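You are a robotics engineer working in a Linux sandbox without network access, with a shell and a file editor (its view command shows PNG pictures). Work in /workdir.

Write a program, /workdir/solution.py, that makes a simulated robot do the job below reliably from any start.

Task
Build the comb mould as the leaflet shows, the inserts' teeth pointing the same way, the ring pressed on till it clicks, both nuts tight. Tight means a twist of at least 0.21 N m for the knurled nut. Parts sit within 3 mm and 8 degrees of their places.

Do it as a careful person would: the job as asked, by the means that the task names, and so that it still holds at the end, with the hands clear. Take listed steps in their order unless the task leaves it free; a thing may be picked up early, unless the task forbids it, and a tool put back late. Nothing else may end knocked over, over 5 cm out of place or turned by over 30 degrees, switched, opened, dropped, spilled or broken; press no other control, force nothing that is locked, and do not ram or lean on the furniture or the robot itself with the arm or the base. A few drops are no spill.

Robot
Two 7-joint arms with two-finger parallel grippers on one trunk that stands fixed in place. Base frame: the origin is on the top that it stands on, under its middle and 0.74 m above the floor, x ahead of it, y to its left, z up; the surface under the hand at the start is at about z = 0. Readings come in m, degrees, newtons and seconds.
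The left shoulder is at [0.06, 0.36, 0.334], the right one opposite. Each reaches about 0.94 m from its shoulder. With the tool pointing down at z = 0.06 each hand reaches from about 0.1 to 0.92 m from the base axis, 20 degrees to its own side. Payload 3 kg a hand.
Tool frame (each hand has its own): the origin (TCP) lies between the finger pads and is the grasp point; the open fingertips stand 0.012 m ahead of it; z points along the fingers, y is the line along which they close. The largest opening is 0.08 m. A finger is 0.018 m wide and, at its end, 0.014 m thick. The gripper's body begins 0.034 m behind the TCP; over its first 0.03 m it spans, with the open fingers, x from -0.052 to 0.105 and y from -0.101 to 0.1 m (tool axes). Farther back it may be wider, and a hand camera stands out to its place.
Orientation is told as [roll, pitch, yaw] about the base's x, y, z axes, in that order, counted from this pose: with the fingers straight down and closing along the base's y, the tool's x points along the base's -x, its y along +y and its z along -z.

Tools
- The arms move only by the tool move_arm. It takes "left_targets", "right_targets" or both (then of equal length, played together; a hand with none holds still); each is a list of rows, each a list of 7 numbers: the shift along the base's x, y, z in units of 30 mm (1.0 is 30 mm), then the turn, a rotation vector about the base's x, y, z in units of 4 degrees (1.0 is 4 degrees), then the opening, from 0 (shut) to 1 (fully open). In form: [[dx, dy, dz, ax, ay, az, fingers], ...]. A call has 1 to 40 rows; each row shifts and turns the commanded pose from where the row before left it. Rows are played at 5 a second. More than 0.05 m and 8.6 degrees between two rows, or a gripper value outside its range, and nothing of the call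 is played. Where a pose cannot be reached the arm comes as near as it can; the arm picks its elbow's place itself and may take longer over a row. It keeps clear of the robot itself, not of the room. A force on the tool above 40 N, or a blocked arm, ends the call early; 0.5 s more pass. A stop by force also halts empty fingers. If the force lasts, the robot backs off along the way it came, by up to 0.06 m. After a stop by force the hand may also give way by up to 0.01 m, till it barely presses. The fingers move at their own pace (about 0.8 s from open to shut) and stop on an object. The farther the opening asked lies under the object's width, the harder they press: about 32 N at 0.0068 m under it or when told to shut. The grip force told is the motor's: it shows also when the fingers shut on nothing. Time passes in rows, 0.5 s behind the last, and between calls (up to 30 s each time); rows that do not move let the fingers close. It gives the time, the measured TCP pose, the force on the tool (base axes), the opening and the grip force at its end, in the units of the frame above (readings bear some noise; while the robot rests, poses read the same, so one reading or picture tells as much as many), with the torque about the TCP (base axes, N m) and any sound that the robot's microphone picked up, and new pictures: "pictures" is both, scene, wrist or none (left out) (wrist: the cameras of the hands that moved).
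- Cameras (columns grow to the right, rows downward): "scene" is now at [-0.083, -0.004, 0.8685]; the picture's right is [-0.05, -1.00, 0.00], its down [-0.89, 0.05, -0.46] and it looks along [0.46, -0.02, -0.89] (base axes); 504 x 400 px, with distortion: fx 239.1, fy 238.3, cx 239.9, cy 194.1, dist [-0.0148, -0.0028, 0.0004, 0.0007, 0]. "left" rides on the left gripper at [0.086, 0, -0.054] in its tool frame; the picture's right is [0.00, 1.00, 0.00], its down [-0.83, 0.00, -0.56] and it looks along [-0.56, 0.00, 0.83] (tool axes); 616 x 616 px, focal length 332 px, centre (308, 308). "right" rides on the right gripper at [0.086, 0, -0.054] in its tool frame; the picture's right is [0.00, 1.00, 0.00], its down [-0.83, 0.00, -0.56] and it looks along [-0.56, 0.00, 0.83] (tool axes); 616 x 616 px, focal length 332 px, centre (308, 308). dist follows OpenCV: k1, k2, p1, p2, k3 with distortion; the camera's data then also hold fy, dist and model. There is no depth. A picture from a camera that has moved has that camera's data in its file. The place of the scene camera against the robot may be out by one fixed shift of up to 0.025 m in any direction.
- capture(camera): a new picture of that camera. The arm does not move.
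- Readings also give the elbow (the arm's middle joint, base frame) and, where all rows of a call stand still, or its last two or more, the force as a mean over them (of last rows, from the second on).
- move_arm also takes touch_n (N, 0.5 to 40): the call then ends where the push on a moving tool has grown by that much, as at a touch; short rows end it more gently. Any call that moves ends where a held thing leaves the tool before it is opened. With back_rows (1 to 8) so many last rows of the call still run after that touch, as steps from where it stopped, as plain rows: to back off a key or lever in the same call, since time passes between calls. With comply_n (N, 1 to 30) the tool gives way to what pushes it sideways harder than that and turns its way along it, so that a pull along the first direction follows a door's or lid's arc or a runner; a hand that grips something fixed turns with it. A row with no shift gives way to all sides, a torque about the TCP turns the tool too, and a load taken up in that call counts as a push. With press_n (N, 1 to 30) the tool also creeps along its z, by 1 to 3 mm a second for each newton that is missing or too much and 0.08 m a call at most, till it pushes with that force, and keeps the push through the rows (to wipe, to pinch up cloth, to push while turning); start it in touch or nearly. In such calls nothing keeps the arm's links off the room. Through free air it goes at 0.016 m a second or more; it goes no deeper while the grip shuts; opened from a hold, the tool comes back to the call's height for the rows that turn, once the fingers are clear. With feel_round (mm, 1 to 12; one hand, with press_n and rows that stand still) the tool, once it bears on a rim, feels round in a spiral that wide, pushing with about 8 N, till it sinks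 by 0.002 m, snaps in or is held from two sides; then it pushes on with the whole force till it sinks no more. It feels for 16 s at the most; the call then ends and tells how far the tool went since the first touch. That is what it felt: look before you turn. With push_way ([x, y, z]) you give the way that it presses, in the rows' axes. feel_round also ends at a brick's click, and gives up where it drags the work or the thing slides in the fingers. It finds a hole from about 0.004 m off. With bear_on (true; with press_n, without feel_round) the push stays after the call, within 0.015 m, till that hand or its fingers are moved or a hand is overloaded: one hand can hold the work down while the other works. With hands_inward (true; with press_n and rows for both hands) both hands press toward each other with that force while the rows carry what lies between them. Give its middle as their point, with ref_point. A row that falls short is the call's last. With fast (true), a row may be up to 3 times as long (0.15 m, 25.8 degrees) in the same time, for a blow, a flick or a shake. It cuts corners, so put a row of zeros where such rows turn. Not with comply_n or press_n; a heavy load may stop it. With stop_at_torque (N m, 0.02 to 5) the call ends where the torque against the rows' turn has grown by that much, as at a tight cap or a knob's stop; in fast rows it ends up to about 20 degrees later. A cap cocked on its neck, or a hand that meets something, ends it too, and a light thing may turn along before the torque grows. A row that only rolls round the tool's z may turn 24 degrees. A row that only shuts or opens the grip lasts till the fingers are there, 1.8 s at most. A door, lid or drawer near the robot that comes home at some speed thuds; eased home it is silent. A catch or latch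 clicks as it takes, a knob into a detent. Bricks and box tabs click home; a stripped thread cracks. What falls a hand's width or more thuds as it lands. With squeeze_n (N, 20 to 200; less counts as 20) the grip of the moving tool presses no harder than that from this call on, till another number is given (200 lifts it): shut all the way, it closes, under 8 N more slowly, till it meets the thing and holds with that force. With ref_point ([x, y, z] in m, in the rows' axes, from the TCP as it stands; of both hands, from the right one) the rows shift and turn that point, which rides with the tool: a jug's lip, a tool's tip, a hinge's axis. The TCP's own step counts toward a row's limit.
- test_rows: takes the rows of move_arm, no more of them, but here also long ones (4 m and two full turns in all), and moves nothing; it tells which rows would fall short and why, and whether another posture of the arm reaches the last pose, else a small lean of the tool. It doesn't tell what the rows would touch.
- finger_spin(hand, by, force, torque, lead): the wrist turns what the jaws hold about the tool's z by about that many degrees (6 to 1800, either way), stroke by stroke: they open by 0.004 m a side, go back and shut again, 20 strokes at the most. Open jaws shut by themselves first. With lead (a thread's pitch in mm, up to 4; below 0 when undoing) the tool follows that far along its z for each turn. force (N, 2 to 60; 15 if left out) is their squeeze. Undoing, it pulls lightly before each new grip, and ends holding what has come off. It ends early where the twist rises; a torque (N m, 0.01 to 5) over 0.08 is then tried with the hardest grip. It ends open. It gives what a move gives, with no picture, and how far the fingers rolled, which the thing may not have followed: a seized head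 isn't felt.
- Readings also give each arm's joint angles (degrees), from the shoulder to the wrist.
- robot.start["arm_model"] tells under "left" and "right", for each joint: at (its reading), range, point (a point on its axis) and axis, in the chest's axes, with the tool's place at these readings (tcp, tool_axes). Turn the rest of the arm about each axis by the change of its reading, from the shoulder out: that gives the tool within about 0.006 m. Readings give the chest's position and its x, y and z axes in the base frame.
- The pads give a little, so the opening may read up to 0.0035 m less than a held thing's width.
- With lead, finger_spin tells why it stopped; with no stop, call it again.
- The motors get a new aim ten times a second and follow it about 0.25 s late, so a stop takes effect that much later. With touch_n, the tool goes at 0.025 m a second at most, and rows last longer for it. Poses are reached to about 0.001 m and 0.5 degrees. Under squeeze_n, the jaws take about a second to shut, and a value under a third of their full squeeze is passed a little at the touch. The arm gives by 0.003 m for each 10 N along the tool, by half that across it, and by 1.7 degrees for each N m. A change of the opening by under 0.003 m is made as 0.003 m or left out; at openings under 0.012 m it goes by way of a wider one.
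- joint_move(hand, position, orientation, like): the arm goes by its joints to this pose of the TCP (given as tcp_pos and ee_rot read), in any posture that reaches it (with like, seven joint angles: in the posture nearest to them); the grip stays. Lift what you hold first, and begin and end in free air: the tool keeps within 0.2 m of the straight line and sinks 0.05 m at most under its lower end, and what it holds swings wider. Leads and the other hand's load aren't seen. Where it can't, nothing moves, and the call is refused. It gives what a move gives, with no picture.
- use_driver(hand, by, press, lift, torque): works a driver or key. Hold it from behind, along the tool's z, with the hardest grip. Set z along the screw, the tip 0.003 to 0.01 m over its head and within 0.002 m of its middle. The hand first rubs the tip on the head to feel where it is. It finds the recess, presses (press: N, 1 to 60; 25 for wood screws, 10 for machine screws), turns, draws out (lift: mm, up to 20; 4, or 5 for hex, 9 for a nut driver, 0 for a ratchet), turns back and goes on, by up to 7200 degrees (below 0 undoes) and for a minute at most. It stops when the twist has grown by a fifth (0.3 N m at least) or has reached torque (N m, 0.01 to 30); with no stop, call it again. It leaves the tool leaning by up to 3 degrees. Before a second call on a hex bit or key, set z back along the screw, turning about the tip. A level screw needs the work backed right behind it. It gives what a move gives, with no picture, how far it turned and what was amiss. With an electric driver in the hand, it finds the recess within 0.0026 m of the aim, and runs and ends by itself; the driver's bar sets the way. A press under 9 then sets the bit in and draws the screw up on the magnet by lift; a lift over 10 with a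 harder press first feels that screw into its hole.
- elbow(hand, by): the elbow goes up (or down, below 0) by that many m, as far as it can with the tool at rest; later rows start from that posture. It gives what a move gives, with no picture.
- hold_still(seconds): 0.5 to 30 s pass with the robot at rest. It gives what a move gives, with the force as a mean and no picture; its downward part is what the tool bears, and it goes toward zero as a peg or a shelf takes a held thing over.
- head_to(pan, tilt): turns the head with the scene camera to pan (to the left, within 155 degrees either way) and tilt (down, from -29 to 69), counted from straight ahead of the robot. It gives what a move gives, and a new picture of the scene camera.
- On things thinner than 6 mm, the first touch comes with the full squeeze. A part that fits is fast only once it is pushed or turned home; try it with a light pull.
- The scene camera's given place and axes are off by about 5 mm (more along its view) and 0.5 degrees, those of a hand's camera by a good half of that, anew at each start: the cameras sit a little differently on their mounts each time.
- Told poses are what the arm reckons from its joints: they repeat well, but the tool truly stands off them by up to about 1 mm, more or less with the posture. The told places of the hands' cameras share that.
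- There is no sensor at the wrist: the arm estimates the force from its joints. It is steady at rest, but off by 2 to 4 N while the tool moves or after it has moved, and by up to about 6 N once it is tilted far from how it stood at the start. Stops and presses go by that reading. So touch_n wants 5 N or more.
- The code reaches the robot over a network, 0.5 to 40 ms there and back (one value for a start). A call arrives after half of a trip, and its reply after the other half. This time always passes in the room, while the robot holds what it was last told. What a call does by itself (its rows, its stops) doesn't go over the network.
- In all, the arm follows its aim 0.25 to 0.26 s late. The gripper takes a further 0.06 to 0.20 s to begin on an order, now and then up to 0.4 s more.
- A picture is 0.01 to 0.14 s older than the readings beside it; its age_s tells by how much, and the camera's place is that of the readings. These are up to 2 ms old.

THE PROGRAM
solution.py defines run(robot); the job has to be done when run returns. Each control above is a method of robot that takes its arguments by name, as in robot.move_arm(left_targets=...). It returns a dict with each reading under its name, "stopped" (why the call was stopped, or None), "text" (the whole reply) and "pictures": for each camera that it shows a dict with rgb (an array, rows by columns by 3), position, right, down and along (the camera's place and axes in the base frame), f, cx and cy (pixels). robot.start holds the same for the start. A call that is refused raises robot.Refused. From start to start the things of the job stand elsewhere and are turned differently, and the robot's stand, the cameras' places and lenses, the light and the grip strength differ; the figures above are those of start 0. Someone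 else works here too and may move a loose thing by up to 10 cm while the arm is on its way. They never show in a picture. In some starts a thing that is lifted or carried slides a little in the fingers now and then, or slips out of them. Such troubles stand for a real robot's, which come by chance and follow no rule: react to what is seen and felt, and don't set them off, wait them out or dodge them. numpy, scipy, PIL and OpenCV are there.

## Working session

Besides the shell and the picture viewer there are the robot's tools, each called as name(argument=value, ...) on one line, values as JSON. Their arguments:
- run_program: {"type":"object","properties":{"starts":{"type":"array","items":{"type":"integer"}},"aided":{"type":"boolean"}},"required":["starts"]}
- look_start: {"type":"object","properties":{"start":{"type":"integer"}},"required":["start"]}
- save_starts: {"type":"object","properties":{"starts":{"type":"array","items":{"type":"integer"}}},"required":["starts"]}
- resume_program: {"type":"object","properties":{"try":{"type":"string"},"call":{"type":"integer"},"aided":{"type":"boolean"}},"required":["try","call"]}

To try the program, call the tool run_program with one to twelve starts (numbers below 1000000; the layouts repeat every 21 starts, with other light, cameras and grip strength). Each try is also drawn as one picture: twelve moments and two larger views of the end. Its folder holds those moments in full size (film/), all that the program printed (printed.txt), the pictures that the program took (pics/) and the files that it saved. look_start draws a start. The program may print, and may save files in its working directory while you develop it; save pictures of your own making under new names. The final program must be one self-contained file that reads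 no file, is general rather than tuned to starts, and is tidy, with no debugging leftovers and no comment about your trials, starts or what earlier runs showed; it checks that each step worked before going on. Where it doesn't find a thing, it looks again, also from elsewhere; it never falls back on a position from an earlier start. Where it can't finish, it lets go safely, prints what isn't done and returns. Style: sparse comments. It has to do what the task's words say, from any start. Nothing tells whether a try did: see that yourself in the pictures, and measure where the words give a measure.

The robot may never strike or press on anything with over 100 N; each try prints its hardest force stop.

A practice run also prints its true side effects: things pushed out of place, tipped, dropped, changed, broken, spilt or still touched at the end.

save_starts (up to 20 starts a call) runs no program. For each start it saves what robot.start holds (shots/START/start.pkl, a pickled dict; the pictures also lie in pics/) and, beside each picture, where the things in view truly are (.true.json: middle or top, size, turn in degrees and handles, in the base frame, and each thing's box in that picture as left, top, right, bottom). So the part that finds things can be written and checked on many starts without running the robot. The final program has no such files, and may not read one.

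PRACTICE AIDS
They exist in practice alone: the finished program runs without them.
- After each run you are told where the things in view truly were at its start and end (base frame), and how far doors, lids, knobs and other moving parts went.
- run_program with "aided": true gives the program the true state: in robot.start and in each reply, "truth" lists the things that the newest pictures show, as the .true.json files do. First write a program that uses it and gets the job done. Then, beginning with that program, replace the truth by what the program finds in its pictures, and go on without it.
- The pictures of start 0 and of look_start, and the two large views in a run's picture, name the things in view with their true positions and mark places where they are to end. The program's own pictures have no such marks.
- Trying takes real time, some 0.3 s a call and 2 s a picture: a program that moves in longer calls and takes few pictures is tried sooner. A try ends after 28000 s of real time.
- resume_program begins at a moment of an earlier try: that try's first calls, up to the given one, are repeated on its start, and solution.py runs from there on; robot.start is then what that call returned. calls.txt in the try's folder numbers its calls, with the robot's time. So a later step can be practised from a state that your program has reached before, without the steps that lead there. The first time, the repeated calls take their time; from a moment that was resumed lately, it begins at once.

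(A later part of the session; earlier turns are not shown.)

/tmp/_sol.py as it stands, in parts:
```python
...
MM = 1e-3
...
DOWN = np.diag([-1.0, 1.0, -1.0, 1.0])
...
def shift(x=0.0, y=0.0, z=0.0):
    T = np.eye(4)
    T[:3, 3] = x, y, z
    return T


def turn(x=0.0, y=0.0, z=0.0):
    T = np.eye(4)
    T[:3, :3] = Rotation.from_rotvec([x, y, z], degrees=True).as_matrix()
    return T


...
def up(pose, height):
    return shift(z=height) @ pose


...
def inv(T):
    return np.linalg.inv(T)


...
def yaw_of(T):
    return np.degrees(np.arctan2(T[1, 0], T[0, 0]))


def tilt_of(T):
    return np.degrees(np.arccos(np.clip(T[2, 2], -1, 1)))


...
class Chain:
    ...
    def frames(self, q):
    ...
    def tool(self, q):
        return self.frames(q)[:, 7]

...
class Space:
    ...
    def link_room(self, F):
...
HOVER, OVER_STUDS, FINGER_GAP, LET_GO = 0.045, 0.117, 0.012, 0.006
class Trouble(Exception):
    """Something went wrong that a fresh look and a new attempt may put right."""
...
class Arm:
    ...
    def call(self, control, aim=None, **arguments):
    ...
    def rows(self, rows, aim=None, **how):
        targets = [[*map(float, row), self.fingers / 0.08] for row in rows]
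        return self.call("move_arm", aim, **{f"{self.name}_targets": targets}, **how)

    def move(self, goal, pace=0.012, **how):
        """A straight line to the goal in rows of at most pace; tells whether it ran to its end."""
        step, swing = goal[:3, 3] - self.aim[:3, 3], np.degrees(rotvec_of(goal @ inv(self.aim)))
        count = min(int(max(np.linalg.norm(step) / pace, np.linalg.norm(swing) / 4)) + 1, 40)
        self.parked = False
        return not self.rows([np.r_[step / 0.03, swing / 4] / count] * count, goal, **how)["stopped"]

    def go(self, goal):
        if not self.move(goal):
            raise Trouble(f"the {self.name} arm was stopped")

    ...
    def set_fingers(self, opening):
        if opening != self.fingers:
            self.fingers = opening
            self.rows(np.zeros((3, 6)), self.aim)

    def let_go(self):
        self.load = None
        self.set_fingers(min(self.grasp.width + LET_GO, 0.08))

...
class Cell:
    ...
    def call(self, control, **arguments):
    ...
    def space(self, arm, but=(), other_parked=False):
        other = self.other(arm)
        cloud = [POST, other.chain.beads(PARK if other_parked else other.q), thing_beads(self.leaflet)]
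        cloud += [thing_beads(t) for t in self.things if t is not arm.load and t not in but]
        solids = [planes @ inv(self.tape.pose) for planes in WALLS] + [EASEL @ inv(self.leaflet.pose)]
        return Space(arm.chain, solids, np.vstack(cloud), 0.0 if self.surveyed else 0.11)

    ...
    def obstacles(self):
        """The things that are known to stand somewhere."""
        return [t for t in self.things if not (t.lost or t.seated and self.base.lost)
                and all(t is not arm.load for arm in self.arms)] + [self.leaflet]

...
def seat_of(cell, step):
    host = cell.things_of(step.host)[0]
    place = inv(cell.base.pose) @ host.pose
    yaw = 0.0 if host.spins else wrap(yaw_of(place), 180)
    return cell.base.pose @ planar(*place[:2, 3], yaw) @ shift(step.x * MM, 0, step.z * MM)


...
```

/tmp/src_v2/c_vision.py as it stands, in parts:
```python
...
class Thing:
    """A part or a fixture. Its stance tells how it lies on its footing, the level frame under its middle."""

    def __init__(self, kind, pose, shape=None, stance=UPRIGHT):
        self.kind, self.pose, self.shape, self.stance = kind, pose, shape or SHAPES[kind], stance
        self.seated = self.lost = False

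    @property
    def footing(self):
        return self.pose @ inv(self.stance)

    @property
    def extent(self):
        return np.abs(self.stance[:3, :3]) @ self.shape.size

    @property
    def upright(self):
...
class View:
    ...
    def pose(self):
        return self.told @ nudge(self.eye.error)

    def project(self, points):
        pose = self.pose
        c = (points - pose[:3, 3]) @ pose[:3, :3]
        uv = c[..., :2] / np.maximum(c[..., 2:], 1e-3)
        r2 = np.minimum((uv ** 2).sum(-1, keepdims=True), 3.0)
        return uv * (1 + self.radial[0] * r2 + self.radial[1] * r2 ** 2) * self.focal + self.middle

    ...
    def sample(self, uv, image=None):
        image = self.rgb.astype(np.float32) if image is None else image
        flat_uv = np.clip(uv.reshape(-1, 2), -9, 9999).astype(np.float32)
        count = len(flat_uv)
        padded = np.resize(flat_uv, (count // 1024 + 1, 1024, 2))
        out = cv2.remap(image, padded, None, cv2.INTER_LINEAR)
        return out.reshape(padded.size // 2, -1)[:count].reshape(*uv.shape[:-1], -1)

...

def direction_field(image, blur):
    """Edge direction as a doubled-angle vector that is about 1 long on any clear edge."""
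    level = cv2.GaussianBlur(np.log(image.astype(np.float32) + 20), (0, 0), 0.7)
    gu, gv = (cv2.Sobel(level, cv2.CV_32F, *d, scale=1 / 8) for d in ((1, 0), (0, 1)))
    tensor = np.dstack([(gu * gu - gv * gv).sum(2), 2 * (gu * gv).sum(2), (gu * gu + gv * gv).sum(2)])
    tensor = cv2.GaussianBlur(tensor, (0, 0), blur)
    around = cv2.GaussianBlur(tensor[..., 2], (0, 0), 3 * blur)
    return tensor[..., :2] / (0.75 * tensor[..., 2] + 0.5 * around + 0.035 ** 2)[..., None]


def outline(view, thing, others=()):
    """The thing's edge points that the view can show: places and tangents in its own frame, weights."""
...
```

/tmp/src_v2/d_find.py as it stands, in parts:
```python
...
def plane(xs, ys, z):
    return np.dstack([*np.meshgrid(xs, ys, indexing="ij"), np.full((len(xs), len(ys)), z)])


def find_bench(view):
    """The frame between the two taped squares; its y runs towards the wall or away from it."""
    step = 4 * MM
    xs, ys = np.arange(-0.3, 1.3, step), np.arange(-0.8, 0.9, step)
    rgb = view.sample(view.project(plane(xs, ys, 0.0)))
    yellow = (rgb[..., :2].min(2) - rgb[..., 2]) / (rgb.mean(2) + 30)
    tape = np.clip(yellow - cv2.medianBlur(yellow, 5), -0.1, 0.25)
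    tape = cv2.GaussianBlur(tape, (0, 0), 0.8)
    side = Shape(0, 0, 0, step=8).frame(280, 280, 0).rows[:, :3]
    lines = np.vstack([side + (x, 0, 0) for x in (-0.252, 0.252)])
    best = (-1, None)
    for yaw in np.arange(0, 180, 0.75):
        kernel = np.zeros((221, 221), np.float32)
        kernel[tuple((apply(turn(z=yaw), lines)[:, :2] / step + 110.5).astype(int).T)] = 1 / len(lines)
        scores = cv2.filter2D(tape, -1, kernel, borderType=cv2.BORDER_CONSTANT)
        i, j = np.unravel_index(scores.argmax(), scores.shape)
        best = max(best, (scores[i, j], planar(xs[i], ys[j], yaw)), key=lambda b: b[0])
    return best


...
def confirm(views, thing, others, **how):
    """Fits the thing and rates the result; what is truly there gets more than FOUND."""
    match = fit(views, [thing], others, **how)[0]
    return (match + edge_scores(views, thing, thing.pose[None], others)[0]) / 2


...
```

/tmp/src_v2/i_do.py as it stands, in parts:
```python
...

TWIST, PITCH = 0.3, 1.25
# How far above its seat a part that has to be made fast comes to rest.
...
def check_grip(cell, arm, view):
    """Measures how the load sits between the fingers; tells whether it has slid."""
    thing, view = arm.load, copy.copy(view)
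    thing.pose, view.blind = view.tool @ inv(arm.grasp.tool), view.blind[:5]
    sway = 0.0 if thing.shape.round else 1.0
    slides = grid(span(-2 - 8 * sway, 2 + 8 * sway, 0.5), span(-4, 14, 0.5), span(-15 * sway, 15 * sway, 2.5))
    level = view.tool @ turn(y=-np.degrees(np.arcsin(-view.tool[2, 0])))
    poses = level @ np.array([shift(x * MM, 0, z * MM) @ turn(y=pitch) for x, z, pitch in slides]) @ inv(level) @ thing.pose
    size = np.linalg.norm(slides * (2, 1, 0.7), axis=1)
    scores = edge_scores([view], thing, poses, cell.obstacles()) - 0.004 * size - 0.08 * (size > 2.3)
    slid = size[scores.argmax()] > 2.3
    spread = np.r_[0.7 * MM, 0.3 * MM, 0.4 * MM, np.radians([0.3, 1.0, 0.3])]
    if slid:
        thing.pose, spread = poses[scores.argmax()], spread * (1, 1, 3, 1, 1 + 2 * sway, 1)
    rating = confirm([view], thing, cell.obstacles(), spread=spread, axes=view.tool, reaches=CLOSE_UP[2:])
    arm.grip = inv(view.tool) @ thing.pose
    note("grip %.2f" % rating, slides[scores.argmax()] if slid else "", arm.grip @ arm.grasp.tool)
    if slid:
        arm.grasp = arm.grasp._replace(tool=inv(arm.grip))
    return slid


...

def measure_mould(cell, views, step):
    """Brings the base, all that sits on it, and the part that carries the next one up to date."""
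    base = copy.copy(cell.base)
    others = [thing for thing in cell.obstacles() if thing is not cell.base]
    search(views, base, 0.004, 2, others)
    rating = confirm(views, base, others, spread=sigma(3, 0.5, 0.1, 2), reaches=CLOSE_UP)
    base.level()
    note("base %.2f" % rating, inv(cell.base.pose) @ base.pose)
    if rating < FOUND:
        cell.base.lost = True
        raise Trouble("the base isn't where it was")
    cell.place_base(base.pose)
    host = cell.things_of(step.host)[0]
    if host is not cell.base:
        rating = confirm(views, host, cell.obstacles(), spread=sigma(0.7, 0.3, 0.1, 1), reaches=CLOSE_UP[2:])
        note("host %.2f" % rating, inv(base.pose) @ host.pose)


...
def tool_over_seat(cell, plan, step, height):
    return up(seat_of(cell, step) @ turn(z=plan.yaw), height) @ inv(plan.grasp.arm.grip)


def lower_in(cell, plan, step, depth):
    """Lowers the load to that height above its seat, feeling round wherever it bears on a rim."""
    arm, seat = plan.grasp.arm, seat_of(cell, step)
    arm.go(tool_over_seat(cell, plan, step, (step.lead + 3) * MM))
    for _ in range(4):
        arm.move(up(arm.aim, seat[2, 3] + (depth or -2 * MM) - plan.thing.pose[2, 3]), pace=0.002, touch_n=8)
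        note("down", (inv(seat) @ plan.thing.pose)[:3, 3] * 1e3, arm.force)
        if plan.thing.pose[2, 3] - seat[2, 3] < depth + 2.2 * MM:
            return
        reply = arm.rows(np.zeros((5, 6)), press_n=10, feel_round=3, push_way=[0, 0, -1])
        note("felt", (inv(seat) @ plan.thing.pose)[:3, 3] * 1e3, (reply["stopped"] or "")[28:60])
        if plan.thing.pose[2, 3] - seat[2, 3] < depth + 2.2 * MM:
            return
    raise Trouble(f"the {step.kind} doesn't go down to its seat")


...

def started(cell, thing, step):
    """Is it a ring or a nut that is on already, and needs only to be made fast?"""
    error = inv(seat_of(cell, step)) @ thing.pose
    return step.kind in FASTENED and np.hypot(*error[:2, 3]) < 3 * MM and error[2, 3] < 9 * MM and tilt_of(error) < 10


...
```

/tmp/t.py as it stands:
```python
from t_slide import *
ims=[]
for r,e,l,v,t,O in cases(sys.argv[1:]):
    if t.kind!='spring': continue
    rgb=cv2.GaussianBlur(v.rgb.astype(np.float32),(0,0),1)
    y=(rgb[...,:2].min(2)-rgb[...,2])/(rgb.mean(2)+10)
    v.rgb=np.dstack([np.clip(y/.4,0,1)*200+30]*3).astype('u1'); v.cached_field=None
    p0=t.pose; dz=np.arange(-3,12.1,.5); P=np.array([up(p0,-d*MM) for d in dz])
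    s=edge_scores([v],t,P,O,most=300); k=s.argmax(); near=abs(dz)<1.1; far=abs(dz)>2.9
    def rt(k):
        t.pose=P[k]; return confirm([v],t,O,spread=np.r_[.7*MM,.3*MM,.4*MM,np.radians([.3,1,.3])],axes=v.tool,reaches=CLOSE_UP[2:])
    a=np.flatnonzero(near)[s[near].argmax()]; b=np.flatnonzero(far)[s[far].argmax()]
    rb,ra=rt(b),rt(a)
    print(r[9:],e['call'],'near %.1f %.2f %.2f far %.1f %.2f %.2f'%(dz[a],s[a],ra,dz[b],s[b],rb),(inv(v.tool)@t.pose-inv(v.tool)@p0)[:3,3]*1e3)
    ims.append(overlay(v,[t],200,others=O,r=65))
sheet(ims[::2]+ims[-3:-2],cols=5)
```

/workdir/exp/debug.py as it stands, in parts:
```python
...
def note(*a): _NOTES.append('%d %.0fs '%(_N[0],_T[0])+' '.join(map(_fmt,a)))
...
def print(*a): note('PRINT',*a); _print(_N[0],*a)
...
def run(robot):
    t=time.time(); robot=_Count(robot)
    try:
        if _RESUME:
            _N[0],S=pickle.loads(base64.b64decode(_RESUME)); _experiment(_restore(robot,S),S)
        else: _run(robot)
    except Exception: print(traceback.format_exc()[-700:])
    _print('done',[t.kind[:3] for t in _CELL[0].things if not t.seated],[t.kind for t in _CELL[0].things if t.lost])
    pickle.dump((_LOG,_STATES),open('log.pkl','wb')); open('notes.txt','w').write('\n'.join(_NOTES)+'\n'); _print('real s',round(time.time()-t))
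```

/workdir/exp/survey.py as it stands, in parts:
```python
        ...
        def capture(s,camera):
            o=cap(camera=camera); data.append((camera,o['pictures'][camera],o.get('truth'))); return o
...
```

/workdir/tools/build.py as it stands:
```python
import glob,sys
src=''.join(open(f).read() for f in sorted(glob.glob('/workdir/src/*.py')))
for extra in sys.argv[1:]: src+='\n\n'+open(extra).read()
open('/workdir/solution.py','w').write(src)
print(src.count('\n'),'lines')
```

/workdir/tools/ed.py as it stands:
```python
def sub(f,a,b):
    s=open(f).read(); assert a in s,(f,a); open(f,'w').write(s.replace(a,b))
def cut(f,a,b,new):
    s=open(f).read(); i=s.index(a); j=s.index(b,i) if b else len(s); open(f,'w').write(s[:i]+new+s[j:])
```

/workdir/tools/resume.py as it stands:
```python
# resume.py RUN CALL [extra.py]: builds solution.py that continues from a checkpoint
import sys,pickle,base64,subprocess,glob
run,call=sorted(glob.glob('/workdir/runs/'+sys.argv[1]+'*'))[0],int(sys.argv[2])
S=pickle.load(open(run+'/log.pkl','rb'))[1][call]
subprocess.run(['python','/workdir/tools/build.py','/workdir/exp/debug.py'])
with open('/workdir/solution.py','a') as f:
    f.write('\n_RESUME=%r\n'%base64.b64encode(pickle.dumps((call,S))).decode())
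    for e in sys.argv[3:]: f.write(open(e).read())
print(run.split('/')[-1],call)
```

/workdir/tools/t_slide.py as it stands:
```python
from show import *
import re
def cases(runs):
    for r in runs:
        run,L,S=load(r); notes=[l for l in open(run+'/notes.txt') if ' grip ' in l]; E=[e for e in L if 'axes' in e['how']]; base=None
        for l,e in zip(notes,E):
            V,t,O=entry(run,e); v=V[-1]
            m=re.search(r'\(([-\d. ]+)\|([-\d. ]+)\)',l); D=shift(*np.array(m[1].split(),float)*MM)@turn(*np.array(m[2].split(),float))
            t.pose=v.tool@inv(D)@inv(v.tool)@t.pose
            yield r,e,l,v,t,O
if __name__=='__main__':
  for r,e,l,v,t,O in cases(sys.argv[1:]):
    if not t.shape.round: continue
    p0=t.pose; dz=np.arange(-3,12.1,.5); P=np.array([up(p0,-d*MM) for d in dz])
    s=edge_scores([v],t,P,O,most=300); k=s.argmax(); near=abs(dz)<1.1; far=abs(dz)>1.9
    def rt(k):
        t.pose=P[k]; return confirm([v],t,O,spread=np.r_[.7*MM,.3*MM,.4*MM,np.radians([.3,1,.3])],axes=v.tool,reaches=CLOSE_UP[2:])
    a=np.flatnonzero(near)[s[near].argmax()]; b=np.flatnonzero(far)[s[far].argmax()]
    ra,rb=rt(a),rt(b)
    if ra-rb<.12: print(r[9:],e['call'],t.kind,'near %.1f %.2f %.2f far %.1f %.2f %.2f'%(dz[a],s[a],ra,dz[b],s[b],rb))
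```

View /workdir/v/a.jpg

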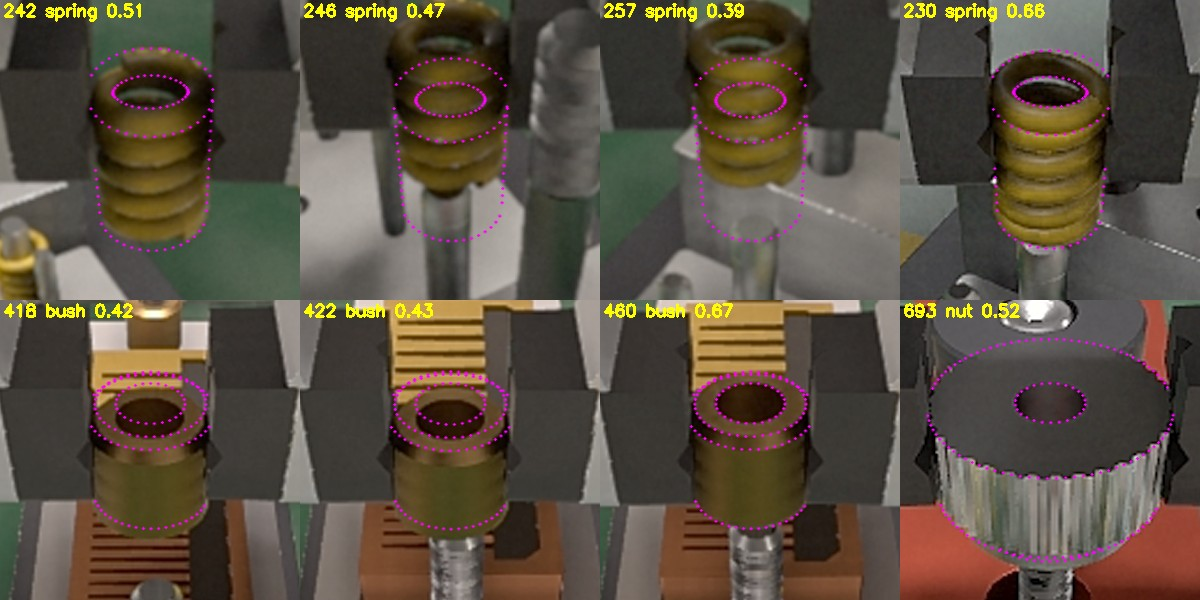

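```bash
cd /workdir/tools; cp /tmp/t.py t_tmp.py; python t_tmp.py 021_start{0,1,5,10}
```

```text
0 175 near 0.0 0.44 0.39 far -3.0 0.19 0.23 [-0.16 -0.02  0.06]
0 179 near 0.5 0.28 0.29 far -3.0 0.17 0.20 [-0.15  0.01  0.39]
0 209 near 0.0 0.34 0.32 far -3.0 0.21 0.26 [-0.08 -0.01  0.09]
0 213 near 0.5 0.29 0.31 far 3.5 0.11 0.16 [-0.23  0.05  0.44]
1 206 near 0.5 0.36 0.42 far -3.0 0.11 0.17 [-0.42  0.08  0.41]
1 210 near 0.5 0.57 0.53 far 3.0 0.29 0.46 [-0.27 -0.06  0.39]
1 240 near -1.0 0.37 0.40 far 3.0 0.11 0.15 [ 0.19  0.2  -0.77]
1 244 near -0.5 0.35 0.38 far -3.0 0.11 0.14 [-0.15  0.2  -0.57]
5 226 near -0.5 0.43 0.36 far -3.0 0.22 0.25 [-0.03  0.03 -0.58]
5 230 near -0.5 0.54 0.47 far -3.0 0.18 0.26 [ 0.01 -0.16 -0.48]
5 257 near 0.5 0.32 0.31 far -3.0 0.18 0.25 [-0.1  -0.06  0.46]
5 261 near 1.0 0.34 0.35 far -3.0 0.18 0.27 [0.01 0.07 1.1 ]
10 209 near 0.5 0.31 0.34 far -3.0 0.20 0.24 [-0.04 -0.14  0.64]
10 213 near 0.0 0.34 0.34 far 4.0 0.14 0.20 [-0.23 -0.11 -0.02]
10 242 near -0.5 0.35 0.38 far 3.5 0.16 0.20 [-0.01 -0.16 -0.41]
10 246 near -0.5 0.29 0.36 far -3.0 0.15 0.24 [-0.02  0.13 -0.42]
10 253 near -1.0 0.14 0.14 far 9.5 0.21 0.24 [-0.21 -0.06 -1.1 ]
10 257 near -1.0 0.13 0.15 far 9.0 0.18 0.22 [-0.22  0.02 -1.09]
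```

```bash
cd /workdir; python - <<'E'
import sys; sys.path.insert(0,'tools')
from ed import *
f='src/i_do.py'
sub(f,"""    sway = 0.0 if thing.shape.round else 1.0
""","""    if thing.kind == "spring":
        view.keep_yellow()
    sway = 0.0 if thing.shape.round else 1.0
""")
sub(f,"- 0.08 * (size > 2.3)","- 0.08 * (size > 1.4)")
sub(f,"slid = size[scores.argmax()] > 2.3","slid = size[scores.argmax()] > 1.4")
sub(f,"def measure_mould(cell, views, step):","def measure_mould(cell, views, step, screens=()):")
sub(f,"others = [thing for thing in cell.obstacles() if thing is not cell.base]","others = [thing for thing in (*cell.obstacles(), *screens) if thing is not cell.base]")
sub(f,"confirm(views, host, cell.obstacles(), spread","confirm(views, host, [cell.base, *others], spread")
sub(f,"""    measure_mould(cell, views, step)
    thing.pose = seat = seat_of""","""    thing.pose = seat_of(cell, step) @ turn(z=yaw)
    measure_mould(cell, views, step, [thing])
    thing.pose = seat = seat_of""")
cut(f,"    for _ in range(4):\n        arm.move(up(arm.aim, seat","    raise Trouble(f\"the {step.kind} doesn't go","""    for force in (8, 12, 16, 20, 24):
        arm.move(up(arm.aim, (depth or -2 * MM) - height()), pace=0.002, touch_n=force)
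        note("down", (inv(seat) @ plan.thing.pose)[:3, 3] * 1e3, arm.force)
        if height() < depth + (2.2 if force < 10 else 3.5) * MM:
            return
        reply = arm.rows(np.zeros((5, 6)), press_n=force + 2, feel_round=3, push_way=[0, 0, -1])
        note("felt", (inv(seat) @ plan.thing.pose)[:3, 3] * 1e3, (reply["stopped"] or "")[28:60])
        if height() < depth + 2.2 * MM:
            return
""")
sub(f,"""    arm, seat = plan.grasp.arm, seat_of(cell, step)
    arm.go(tool_over_seat(cell, plan, step, (step.lead + 3)""","""    arm, seat = plan.grasp.arm, seat_of(cell, step)

    def height():
        return plan.thing.pose[2, 3] - seat[2, 3]

    arm.go(tool_over_seat(cell, plan, step, (step.lead + 3)""")
f='src/c_vision.py'
sub(f,"""    @property
    def field(self):""","""    def keep_yellow(self):
        \"\"\"Turns the picture into one of how yellow things are, which leaves only a spring's outline.\"\"\"
        level = np.clip(yellowness(cv2.GaussianBlur(self.rgb.astype(np.float32), (0, 0), 1)) / 0.35, 0, 1)
        self.rgb, self.cached_field = np.dstack([30 + 200 * level] * 3).astype(np.uint8), None

    @property
    def field(self):""")
sub(f,"def direction_field(","""def yellowness(rgb):
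    return (rgb[..., :2].min(2) - rgb[..., 2]) / (rgb.mean(2) + 20)


def direction_field(""")
f='src/d_find.py'
sub(f,"""    rgb = view.sample(view.project(plane(xs, ys, 0.0)))
    yellow = (rgb[..., :2].min(2) - rgb[..., 2]) / (rgb.mean(2) + 30)
""","""    yellow = yellowness(view.sample(view.project(plane(xs, ys, 0.0))))
""")
E
grep checkpoint runs/021_start1/notes.txt | tail -4
cat > exp/spin.py <<'E'
def run_down(cell, arm, step):
    arm.load = None
    axis = up(seat_of(cell, step) @ inv(arm.grip), 0.002)[:3, 3]
    axis[:2] = arm.tool[:2, 3]
    def st(tag,r=None): note('X',tag,np.degrees(arm.q),'yaw %.0f'%yaw_of(arm.tool@DOWN),(arm.tool[:3,3]-axis)*1e3,'room %.0f'%(1e3*cell.space(arm).link_room(arm.chain.frames(arm.q))[0]),r and (np.array(r[arm.name+'_elbow'])*1e3,r.get('fingers rolled'),(r['stopped'] or '')[:70]))
    st('start')
    for i,by in enumerate((90,90,180,360,360,360,360,360,360,360,360,360)):
        reply = arm.call("finger_spin", hand=arm.name, by=by, force=20, torque=TWIST, lead=PITCH); st('spin%d'%by,reply)
        arm.fingers = arm.grasp.width + FINGER_GAP
        if "torque asked for" in (reply["stopped"] or ""):
            print(reply['text']); raise SystemError
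        if i>=2:
            r=arm.call('elbow',hand=arm.name,by=0.15); st('elbow',r)
            if i==2: print(r['text'][:300])
        arm.go(shift(*axis - arm.tool[:3, 3]) @ arm.tool)
    raise SystemError
E
```

```text
635 838s checkpoint ring
672 896s checkpoint nut
714 1100s checkpoint nut
748 1179s checkpoint nut
```

```bash
cd /workdir; python tools/resume.py 021_start1 672 exp/spin.py; tail -2 runs/021_start1/calls.txt
```

```text
1991 lines
021_start1 672
788 1403.9 s capture
789 1406.9 s joint_move
```

resume_program(try="021_start1", call=672)

```text
start 1: the program ran to its end; ended at 1135 s after 46 calls; force stops 0; side effects: none; picture: runs/022_start1/film.png
truly, at the start (base frame, m): mould base middle [0.493, 0.016, 0.049], turned -91.0 degrees; ejector plate middle [0.197, -0.231, 0.024], turned -110.0 degrees; spacer block middle [0.171, 0.084, 0.016], turned 0.0 degrees; return spring middle [0.603, -0.048, 0.011], turned -18.0 degrees; spacer block middle [0.381, -0.09, 0.016], turned -105.0 degrees; return spring middle [0.625, 0.069, 0.011], turned -111.0 degrees; cavity plate middle [0.315, 0.012, 0.008], turned -14.0 degrees; brass comb insert middle [0.506, -0.211, 0.007], turned -122.0 degrees; copper comb insert middle [0.249, -0.131, 0.007], turned 174.0 degrees; guide bush middle [0.635, 0.118, 0.007], turned 82.0 degrees; guide bush middle [0.477, 0.194, 0.007], turned 87.0 degrees; top plate middle [0.815, 0.302, 0.01], turned 39.0 degrees; sprue bush middle [0.85, 0.003, 0.012], turned -11.0 degrees; locating ring middle [0.841, 0.099, 0.006], turned 152.0 degrees; knurled nut middle [0.712, 0.037, 0.008], turned -25.0 degrees; knurled nut middle [0.753, -0.073, 0.008], turned 35.0 degrees
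truly, at the end (base frame, m): mould base middle [0.493, 0.016, 0.049], turned -91.0 degrees; ejector plate middle [0.493, 0.016, 0.04], turned -91.0 degrees; spacer block middle [0.491, -0.05, 0.032], turned -91.0 degrees; spacer block middle [0.495, 0.082, 0.032], turned 89.0 degrees; cavity plate middle [0.493, 0.016, 0.056], turned -91.0 degrees; guide bush middle [0.495, 0.082, 0.071], turned 160.0 degrees; top plate middle [0.494, 0.015, 0.074], turned 89.0 degrees; sprue bush middle [0.494, 0.015, 0.085], turned -57.0 degrees; locating ring middle [0.494, 0.015, 0.09], turned -108.0 degrees; knurled nut middle [0.494, 0.082, 0.092], turned 178.0 degrees; knurled nut middle [0.753, -0.073, 0.008], turned 35.0 degrees; leaflet middle [0.397, 0.329, 0.133], turned 0.0 degrees; bush stand middle [0.795, 0.035, 0.007], turned 0.0 degrees
701 time_s: 965.1
left_tcp_pos: [0.4937, 0.0814, 0.1011]
left_ee_rot: [0.1, -0.2, 148.6]
left_force: [-0.2, 0.0, -1.4]
left_ft_torque: [-0.05, -0.05, 0.04]
left_opening: 0.0454
left_gripper_force: 0.1
left_joint angles: [5.9, 20.0, 25.1, 133.7, -17.0, 29.4, -166.7]
left_elbow: [0.2339, 0.3069, 0.606]
le
718 time_s: 1135.5
left_tcp_pos: [0.494, 0.0814, 0.1017]
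left_ee_rot: [-0.5, -0.3, 130.2]
left_force: [0.2, -0.4, -1.2]
left_mean force: [0.24, -0.28, -1.16]
left_ft_torque: [-0.01, 0.02, 0.09]
left_opening: 0.045
left_gripper_force: 0.0
left_joint angles: [1.9, 20.7, 29.0, 133.5, -21.2, 30.0, -181.9]
left_elbow: [0.238, 0.314, 0.6041]
right_tcp_pos: [0.3575, -0.3598, 0.6013]
right_ee_rot: [0.0, -0.1, 0.0]
right_force: [0.3, -1.2, 0.0]
right_mean force: [0.33, -1.21, -0.01]
right_ft_torque: [0.26, -0.17, 0.0]
right_opening: 0.0218
right_gripper_force: 0.0
right_joint angles: [0.3, -40.0, -0.1, 115.0, -0.1, 105.0, 0.1]
right_elbow: [-0.08, -0.3611, 0.629]
chest position: [-0.0, -0.0, 0.334]
chest axes: [[1.0, 0.0, 0.0], [0.0, 1.0, 0.0], [0.0, 0.0, 1.0]]
head pan, tilt: [-1.2, 57.9]
fingers rolled: 2.0
strokes: 2
stopped: the twist at the wrist rose to the torque asked for
718 ols.dropwhile(lambda step: attempt(lambda: advance(cell, step), 14), steps))
                                                                 ~~~~~~~^^^^^^^^^^^^
  File "solution.py", line 1876, in advance
    return not fetch and set_in(cell, plan, step)
                         ~~~~~~^^^^^^^^^^^^^^^^^^
  File "solution.py", line 1842, in set_in
    fast = press_ring(cell, arm) if step.kind == "ring" else run_down(cell, arm, step) if step.kind == "nut" else True
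                                                             ~~~~~~~~^^^^^^^^^^^^^^^^^
  File "solution.py", line 2004, in run_down
    print(reply['text']); raise SystemError
                          ^^^^^^^^^^^^^^^^^
SystemError

done ['sta', 'nut', 'nut'] []
real s 300
```

```bash
cd /workdir; grep " X " runs/022_start1/notes.txt | sed 's/array//; s/  */ /g' | cut -c1-200
```

```text
695 922s X start [ 32.2 16.9 0.4 134.3 -0.4 28.9 -58.4] yaw -91 [0. 0. 6.2] room 60 None
696 929s X spin90 [ 7.4 18.7 23.9 133.9 -14.9 29.8 -138.3] yaw 179 [0.2 0.5 5.9] room 60 (([226.9, 304.9, 609.1]), 90.0, '')
698 945s X spin90 [ 0.2 21.1 30.6 133.2 -20.8 30.4 -164. ] yaw 149 [ 0.5 0.2 -0.2] room 60 (([239.8, 317. , 603.1]), 90.0, '')
700 964s X spin180 [ -5.7 22.6 36.1 133.1 -25.9 31.1 -160.6] yaw 149 [-0.1 0.6 -1.2] room 60 (([247. , 329.9, 600.1]), 180.0, '')
701 965s X elbow [ 5.9 20. 25.1 133.7 -17. 29.4 -166.7] yaw 149 [-0.2 0.4 -1.2] room 60 (([233.9, 306.9, 606. ]), None, '')
703 995s X spin360 [ -6.7 22.9 37.1 133.1 -26.8 31.2 -160. ] yaw 148 [-0.1 0.6 -0.8] room 60 (([248.1, 332. , 599.9]), 360.0, '')
704 996s X elbow [ 5.5 20. 25.5 133.7 -17.2 29.4 -166.7] yaw 148 [-0.1 0.6 -0.9] room 60 (([234. , 308.1, 605. ]), None, '')
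706 1025s X spin360 [ -6.5 23. 36.9 132.9 -26.8 31.5 -160.2] yaw 148 [ 0.4 0.2 -1. ] room 60 (([249. , 331.9, 599.1]), 360.0, '')
707 1026s X elbow [ 5.3 20.2 25.7 133.5 -17.7 29.7 -166.5] yaw 148 [ 0.5 0.2 -1.1] room 60 (([234.8, 308.1, 605. ]), None, '')
709 1057s X spin360 [ -6.1 22.8 36.5 133. -26.7 31.4 -160.6] yaw 148 [-0.2 0.8 -1.1] room 60 (([248., 331., 600.]), 360.0, '')
710 1058s X elbow [ 4.2 20.3 26.8 133.6 -18.7 29.8 -166.1] yaw 148 [-0.2 0.7 -1.1] room 60 (([235.9, 309.9, 605.1]), None, '')
712 1088s X spin360 [ -6.7 23. 37.1 133. -28.3 31.5 -159.2] yaw 148 [-0.1 0.4 -1. ] room 60 (([247.8, 331.9, 598.8]), 360.0, '')
713 1089s X elbow [ 5.2 20.2 25.9 133.6 -18.9 29.5 -165.7] yaw 148 [ 0.2 0.2 -1.4] room 60 (([235.1, 308. , 605.1]), None, '')
715 1120s X spin360 [ -5.3 22.4 35.8 133.3 -27.2 31. -159.9] yaw 148 [-0.1 0.4 -0.2] room 60 (([246., 329., 601.]), 360.0, '')
716 1121s X elbow [ 5.8 19.8 25.3 133.9 -18.7 29.2 -165.8] yaw 148 [-0.2 0.3 -0.2] room 60 (([232.8, 307. , 605.8]), None, '')
718 1136s X spin360 [ 1.9 20.7 29. 133.5 -21.2 30. -181.9] yaw 130 [ 0.2 0.4 -0.6] room 60 (([238. , 314. , 604.1]), 2.0, 'the twist at the wrist rose to the torque asked for')
```

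```bash
cd /workdir; cat > exp/spin.py <<'E'
STROKE=150
def run_down(cell, arm, step):
    arm.load = None
    axis = up(seat_of(cell, step) @ inv(arm.grip), 0.002)[:3, 3]
    axis[:2] = arm.tool[:2, 3]
    def st(tag,r=None): note('X',tag,np.degrees(arm.q).astype(int),'yaw %.0f'%yaw_of(arm.tool@DOWN),(arm.tool[:3,3]-axis)*1e3,'tilt %.1f'%(180-tilt_of(arm.tool)),r and (r.get('fingers rolled'),r.get('strokes'),(r['stopped'] or '')[:70]))
    st('start'); chain=arm.chain; note('X range',np.degrees([chain.low[6],chain.high[6]]))
    for i in range(26):
        sense=np.sign(chain.frames(arm.q)[0,6,2,2]); room=np.degrees(sense*(arm.q[6]-(chain.low[6]+chain.high[6])/2))+STROKE/2
        reply = arm.call("finger_spin", hand=arm.name, by=float(np.clip(room,20,STROKE)), force=20, torque=TWIST, lead=PITCH); st('spin',reply)
        arm.fingers = arm.grasp.width + FINGER_GAP
        if "torque asked for" in (reply["stopped"] or ""):
            return True
        arm.go(shift(*axis) @ turn(z=yaw_of(arm.tool@DOWN)) @ DOWN)
        back=STROKE/2-np.degrees(sense*(arm.q[6]-(chain.low[6]+chain.high[6])/2))
        arm.rows([[0,0,0,0,0,back/4/12]]*12); st('back')
    return False
E
python tools/resume.py 021_start1 672 exp/spin.py
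```

```text
1991 lines
021_start1 672
```

resume_program(try="021_start1", call=672)

```text
start 1: the program ran to its end; ended at 1395 s after 166 calls; force stops 0; side effects: none; picture: runs/023_start1/film.png
truly, at the start (base frame, m): mould base middle [0.493, 0.016, 0.049], turned -91.0 degrees; ejector plate middle [0.197, -0.231, 0.024], turned -110.0 degrees; spacer block middle [0.171, 0.084, 0.016], turned 0.0 degrees; return spring middle [0.603, -0.048, 0.011], turned -18.0 degrees; spacer block middle [0.381, -0.09, 0.016], turned -105.0 degrees; return spring middle [0.625, 0.069, 0.011], turned -111.0 degrees; cavity plate middle [0.315, 0.012, 0.008], turned -14.0 degrees; brass comb insert middle [0.506, -0.211, 0.007], turned -122.0 degrees; copper comb insert middle [0.249, -0.131, 0.007], turned 174.0 degrees; guide bush middle [0.635, 0.118, 0.007], turned 82.0 degrees; guide bush middle [0.477, 0.194, 0.007], turned 87.0 degrees; top plate middle [0.815, 0.302, 0.01], turned 39.0 degrees; sprue bush middle [0.85, 0.003, 0.012], turned -11.0 degrees; locating ring middle [0.841, 0.099, 0.006], turned 152.0 degrees; knurled nut middle [0.712, 0.037, 0.008], turned -25.0 degrees; knurled nut middle [0.753, -0.073, 0.008], turned 35.0 degrees
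truly, at the end (base frame, m): mould base middle [0.493, 0.016, 0.049], turned -91.0 degrees; ejector plate middle [0.493, 0.016, 0.04], turned -91.0 degrees; spacer block middle [0.491, -0.05, 0.032], turned -91.0 degrees; spacer block middle [0.495, 0.082, 0.032], turned 88.0 degrees; cavity plate middle [0.493, 0.016, 0.056], turned -91.0 degrees; top plate middle [0.494, 0.015, 0.074], turned 88.0 degrees; sprue bush middle [0.494, 0.015, 0.084], turned -57.0 degrees; locating ring middle [0.494, 0.015, 0.09], turned -108.0 degrees; knurled nut middle [0.495, 0.082, 0.092], turned 175.0 degrees; knurled nut middle [0.491, -0.05, 0.092], turned 178.0 degrees
838 The mould is built.
done ['sta'] []
real s 564
```

```bash
cd /workdir; grep -E " X |==" runs/023_start1/notes.txt | sed 's/array//; s/  */ /g' | cut -c1-130 | awk 'NR<12 || (NR>28 && NR<50) || NR>68'
```

```text
672 0s == nut ('direct', 'left', 1.7, np.float64(0.0), 0)
695 922s X start [ 32 16 0 134 0 28 -58] yaw -91 [0. 0. 6.2] tilt 0.2 None
695 922s X range [-205. 115.]
696 929s X spin [ 13 17 18 134 -10 29 -112] yaw -153 [0. 0.8 6. ] tilt 0.4 (61.0, 2, '')
698 933s X back [ 37 17 -4 134 2 28 19] yaw -11 [ 0.8 -0.4 0.6] tilt 0.3 None
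699 941s X spin [ 5 20 25 133 -17 29 -105] yaw -151 [-0.1 0. -0.1] tilt 0.1 (140.0, 2, '')
701 945s X back [ 29 17 3 134 -1 27 19] yaw -15 [ 0.1 -0.9 0.1] tilt 0.3 None
702 954s X spin [ 0 21 30 133 -21 29 -106] yaw -154 [ 0.1 0.2 -0.4] tilt 0.2 (139.0, 2, '')
704 958s X back [ 24 18 7 134 -4 28 18] yaw -17 [ 0.7 -0.8 0.4] tilt 0.1 None
705 966s X spin [ 0 21 31 133 -22 29 -107] yaw -156 [-0.4 0. -1. ] tilt 0.1 (139.0, 2, '')
707 970s X back [ 23 17 8 134 -4 27 17] yaw -18 [ 0.7 -0.5 0.6] tilt 0.4 None
734 1082s X back [ 21 18 10 134 -6 28 17] yaw -20 [ 0.6 -0.5 0.2] tilt 0.1 None
735 1090s X spin [ -4 22 34 133 -24 30 -107] yaw -158 [ 0. 0.1 -0.2] tilt 0.1 (138.0, 2, '')
737 1094s X back [ 21 18 10 134 -6 28 17] yaw -20 [ 0.7 -0.6 0.1] tilt 0.2 None
738 1102s X spin [ -4 22 34 133 -24 30 -107] yaw -158 [-0.3 0.2 -0.4] tilt 0.2 (138.0, 2, '')
740 1106s X back [ 21 18 10 134 -6 28 18] yaw -20 [ 0.3 -0.5 -0.3] tilt 0.1 None
741 1114s X spin [ -4 22 34 133 -25 30 -107] yaw -158 [ 0.2 0.4 -0.9] tilt 0.3 (138.0, 2, '')
743 1118s X back [ 21 18 10 134 -7 28 17] yaw -20 [ 0.8 -1.5 0.5] tilt 0.2 None
744 1134s X spin [ 15 18 15 134 -10 28 -9] yaw -50 [ 0.2 -0.3 0.6] tilt 0.0 (52.0, 2, 'the twist at the wrist rose to the torque a
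754 1142s == nut ('direct', 'right', 1.9, np.float64(0.0), 0)
778 1174s X start [ 34 18 1 131 -1 28 38] yaw -1 [0. 0. 5.9] tilt 1.0 None
778 1174s X range [-205. 115.]
779 1179s X spin [ 38 18 -2 131 0 29 57] yaw -21 [-0.2 0.1 5.8] tilt 0.9 (20.0, 1, '')
781 1183s X back [ 4 22 29 130 -21 31 -103] yaw 155 [1.1 1.3 0.4] tilt 0.4 None
782 1192s X spin [ 28 19 6 131 -4 29 17] yaw 21 [-0.1 -0.2 -0.2] tilt 0.3 (134.0, 2, '')
784 1195s X back [ 2 23 31 130 -23 31 -107] yaw 159 [0.7 0.9 0.1] tilt 0.2 None
785 1203s X spin [ 27 19 7 131 -5 29 17] yaw 22 [ 0.5 0.1 -0.5] tilt 0.1 (137.0, 2, '')
787 1207s X back [ 1 23 32 130 -24 31 -107] yaw 160 [0.7 0.9 0.4] tilt 0.3 None
788 1216s X spin [ 26 19 8 131 -6 29 17] yaw 22 [-0.1 -0. -0.2] tilt 0.1 (137.0, 2, '')
790 1220s X back [ 1 23 33 130 -24 32 -107] yaw 160 [ 0.6 0.4 -0.3] tilt 0.1 None
791 1228s X spin [ 25 19 9 131 -6 29 17] yaw 22 [-0.3 -0.1 -0.6] tilt 0.1 (137.0, 2, '')
793 1232s X back [ 0 23 33 130 -24 32 -107] yaw 160 [0.6 1.1 0.2] tilt 0.1 None
823 1356s X back [ -1 24 35 130 -27 32 -106] yaw 161 [ 0.8 0.8 -0.4] tilt 0.4 None
824 1364s X spin [ 23 20 11 131 -8 29 16] yaw 25 [ 0.3 0.1 -0.5] tilt 0.0 (137.0, 2, '')
826 1368s X back [ -2 24 35 130 -26 32 -107] yaw 162 [0.5 0.7 0.3] tilt 0.2 None
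827 1384s X spin [ 9 21 24 131 -17 29 -51] yaw 99 [ 0.9 0. -0.1] tilt 0.4 (89.0, 3, 'the twist at the wrist rose to the torque ask
```

```bash
cd /workdir; python - <<'E'
import sys; sys.path.insert(0,'tools')
from ed import *
f='src/i_do.py'
sub(f,"TWIST, PITCH = 0.3, 1.25","TWIST, PITCH, STROKE = 0.3, 1.25, 130")
cut(f,"def run_down(","def started",'''def run_down(cell, arm, step):
    """Spins the nut down its stud; tells whether it has taken the twist.

    The wrist is wound back before each stroke, since near its limit the elbow would swing out.
    """
    axis = shift(*arm.tool[:2, 3], (seat_of(cell, step) @ inv(arm.grip))[2, 3] + 0.002)
    arm.let_go()
    for _ in range(28):
        arm.go(axis @ turn(z=yaw_of(arm.tool @ DOWN)) @ DOWN)
        sense = np.sign(arm.chain.frames(arm.q)[0, 6, 2, 2])
        back = STROKE / 2 + sense * (15 - np.degrees(arm.q[6]))
        arm.rows([(0, 0, 0, 0, 0, back / 4 / 14)] * 14)
        reply = arm.call("finger_spin", hand=arm.name, by=STROKE, force=20, torque=TWIST, lead=PITCH)
        arm.fingers = arm.grasp.width + FINGER_GAP
        note("spun", np.degrees(arm.q).astype(int), (arm.tool - axis)[:3, 3] * 1e3, reply["fingers rolled"], reply["stopped"])
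        if reply["stopped"]:
            return "torque asked for" in reply["stopped"]
    return False


''')
E
cat > exp/spin.py <<'E'
_rd=run_down; _K=[0]
def _nut(cell,arm):
    r=cell.robot.capture(camera=arm.name); T=[t for t in r['truth'] if t['name']=='knurled nut']
    t=min(T,key=lambda t:np.hypot(*(np.array(t['centre'][:2])-arm.tool[:2,3]))); return t['centre'][2],t['yaw']
def run_down(cell, arm, step):
    _K[0]+=1
    if _K[0]==1:
        arm.load=None
        pivot=shift(*arm.tool[:2,3],0.097); arm.go(pivot@turn(x=9)@inv(pivot)@arm.tool); arm.rows(np.zeros((8,6)),press_n=5)
        for by in (90,180):
            r=arm.call("finger_spin", hand=arm.name, by=by, force=20, torque=TWIST, lead=PITCH); note('X tilted',r['fingers rolled'],r['stopped'],_nut(cell,arm),r.get('heard'))
        arm.fingers=.045
    ok=_rd(cell,arm,step); note('X done',ok,_nut(cell,arm))
    if _K[0]==2:
        tq=lambda r:round(r[arm.name+'_ft_torque'][2],3)
        note('X open',tq(arm.call('hold_still',seconds=1))); arm.set_fingers(0.0); y0=yaw_of(arm.tool@DOWN)
        for d in [0]+[-.25]*8+[.25]*22:
            r=arm.rows([(0,0,0,0,0,d/4)]+[(0,)*6]*3); note('X',d,'%.1f'%(yaw_of(arm.tool@DOWN)-y0),tq(r),_nut(cell,arm)[1])
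        arm.set_fingers(.045); raise SystemExit
    return ok
E
sed -i 's/    except Exception: print(traceback/    except SystemExit: pass\n    except Exception: print(traceback/' exp/debug.py
python tools/resume.py 021_start1 672 exp/spin.py
```

```text
1997 lines
021_start1 672
```

resume_program(try="021_start1", call=672, aided=true)

```text
start 1: the program ran to its end; ended at 1597 s after 288 calls; force stops 0; side effects: none; picture: runs/024_start1/film.png
truly, at the start (base frame, m): mould base middle [0.493, 0.016, 0.049], turned -91.0 degrees; ejector plate middle [0.197, -0.231, 0.024], turned -110.0 degrees; spacer block middle [0.171, 0.084, 0.016], turned 0.0 degrees; return spring middle [0.603, -0.048, 0.011], turned -18.0 degrees; spacer block middle [0.381, -0.09, 0.016], turned -105.0 degrees; return spring middle [0.625, 0.069, 0.011], turned -111.0 degrees; cavity plate middle [0.315, 0.012, 0.008], turned -14.0 degrees; brass comb insert middle [0.506, -0.211, 0.007], turned -122.0 degrees; copper comb insert middle [0.249, -0.131, 0.007], turned 174.0 degrees; guide bush middle [0.635, 0.118, 0.007], turned 82.0 degrees; guide bush middle [0.477, 0.194, 0.007], turned 87.0 degrees; top plate middle [0.815, 0.302, 0.01], turned 39.0 degrees; sprue bush middle [0.85, 0.003, 0.012], turned -11.0 degrees; locating ring middle [0.841, 0.099, 0.006], turned 152.0 degrees; knurled nut middle [0.712, 0.037, 0.008], turned -25.0 degrees; knurled nut middle [0.753, -0.073, 0.008], turned 35.0 degrees
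truly, at the end (base frame, m): mould base middle [0.493, 0.016, 0.049], turned -92.0 degrees; ejector plate middle [0.493, 0.016, 0.04], turned -91.0 degrees; spacer block middle [0.49, -0.05, 0.032], turned -91.0 degrees; return spring middle [0.493, 0.054, 0.037], turned -138.0 degrees; spacer block middle [0.495, 0.082, 0.032], turned 88.0 degrees; return spring middle [0.492, -0.021, 0.037], turned 130.0 degrees; cavity plate middle [0.493, 0.017, 0.056], turned -92.0 degrees; top plate middle [0.494, 0.016, 0.074], turned 88.0 degrees; locating ring middle [0.494, 0.016, 0.09], turned -108.0 degrees; knurled nut middle [0.494, 0.082, 0.092], turned 171.0 degrees; knurled nut middle [0.491, -0.05, 0.092], turned 162.0 degrees; bush stand middle [0.795, 0.035, 0.007], turned 0.0 degrees; leaflet middle [0.397, 0.329, 0.133], turned 0.0 degrees
782 Trying again: the nut slipped out.
808 Trying again: the nut slipped out.
done ['sta', 'nut'] []
real s 1005
```

```bash
cd /workdir; grep -E " X |==|PRINT|SLIP|SOUND|recog|stopped|down|felt" runs/024_start1/notes.txt | sed 's/array//; s/  */ /g' | cut -c1-150 | awk '/ X [-0]/{printf "%s|",$5" "$6" "$7;next}{print}';  grep spun runs/024_start1/notes.txt | awk 'NR%6==1' | cut -c1-100
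```

```text
672 0s == nut ('direct', 'left', 1.7, np.float64(0.0), 0)
695 922s down [ 0.3 -0.7 8. ] [-1.1 -0.4 -0.6]
699 932s X tilted 90 None (0.099, 106.0) None
701 949s X tilted 180 None (0.099, -78.0) None
759 1199s stopped finger_spin the twist at the wrist rose to the torque asked for
760 1199s X done True (0.092, 171.0)
770 1207s == nut ('direct', 'right', 1.9, np.float64(0.0), 0)
782 1226s stopped move_arm stopped in row 4 (right hand): the held thing left the tool; the commanded pose is now the measured one
782 1226s SLIP at [752.8 -73.9 42.9] in base [ 82.8 262.3 42.8] 1.23e+03
782 1226s PRINT Trying again: the nut slipped out.
796 1252s recognise nut [('+', 0.93, 0, [753, -74, 0]), ('', 0.43, 180, [753, -73, 0]), ('', 0.32, 89, [750, -87, 0])]
796 1252s == nut ('direct', 'right', 1.7, np.float64(0.0), 0)
808 1274s stopped joint_move stopped (right hand): the held thing left the tool; the commanded pose is now the measured one
808 1274s SLIP at [737. -69.1 58.5] in base [ 78.5 246.4 58.3] 1.27e+03
808 1274s PRINT Trying again: the nut slipped out.
819 1289s recognise nut [('+', 0.84, 0, [740, -70, 0]), ('', 0.4, 180, [740, -70, 0]), ('', 0.34, 89, [646, 42, 0])]
819 1289s == nut ('direct', 'right', 1.7, np.float64(0.0), 0)
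842 1327s down [0.4 0.1 8. ] [-0.2 -1.3 0.6]
894 1552s stopped finger_spin the twist at the wrist rose to the torque asked for
895 1552s X done True (0.092, 159.0)
896 1553s X open -0.03
0.0 0.09 159|-0.1 0 159|-0.3 0.17 159|-0.4 0.07 159|-0.6 0.25 159|-0.9 0.22 159|-1.1 0.14 159|-1.3 0.22 158|-1.5 0.25 158|-1.7 0.2 158|-1.7 -0.05 158|-1.6 -0.1 158|-1.4 -0.15 158|-1.1 -0.14 158|-0.9 -0.19 159|-0.6 -0.15 159|-0.4 0 159|-0.2 -0.09 159|0.1 -0.1 159|0.3 -0.31 159|0.6 -0.11 160|0.9 -0.14 160|1.1 -0.32 160|1.4 -0.22 160|1.5 -0.26 160|1.8 -0.3 161|2.1 -0.16 161|2.3 -0.3 161|2.6 -0.3 161|2.9 -0.08 162|3.1 -0.21 162|705 963s spun [ 14  18  17 134 -11  28 -60] [-0.7  0.9 -0.8] 130 None
723 1039s spun [  9  19  21 134 -14  28 -49] [-0.6 -0.  -0.6] 130 None
741 1114s spun [  8  19  22 134 -14  28 -50] [-0.5 -0.   0. ] 130 None
759 1199s spun [ 31  17   1 134   0  27  69] [-0.4  0.8 -0.8] 1 the twist at the wrist rose to the t
861 1404s spun [ 38  19  -2 131   1  29  80] [-0.8  0.6 -0.2] 130 None
879 1480s spun [ 36  19   0 131   0  29  80] [-0.6  0.6 -0.2] 130 None
```

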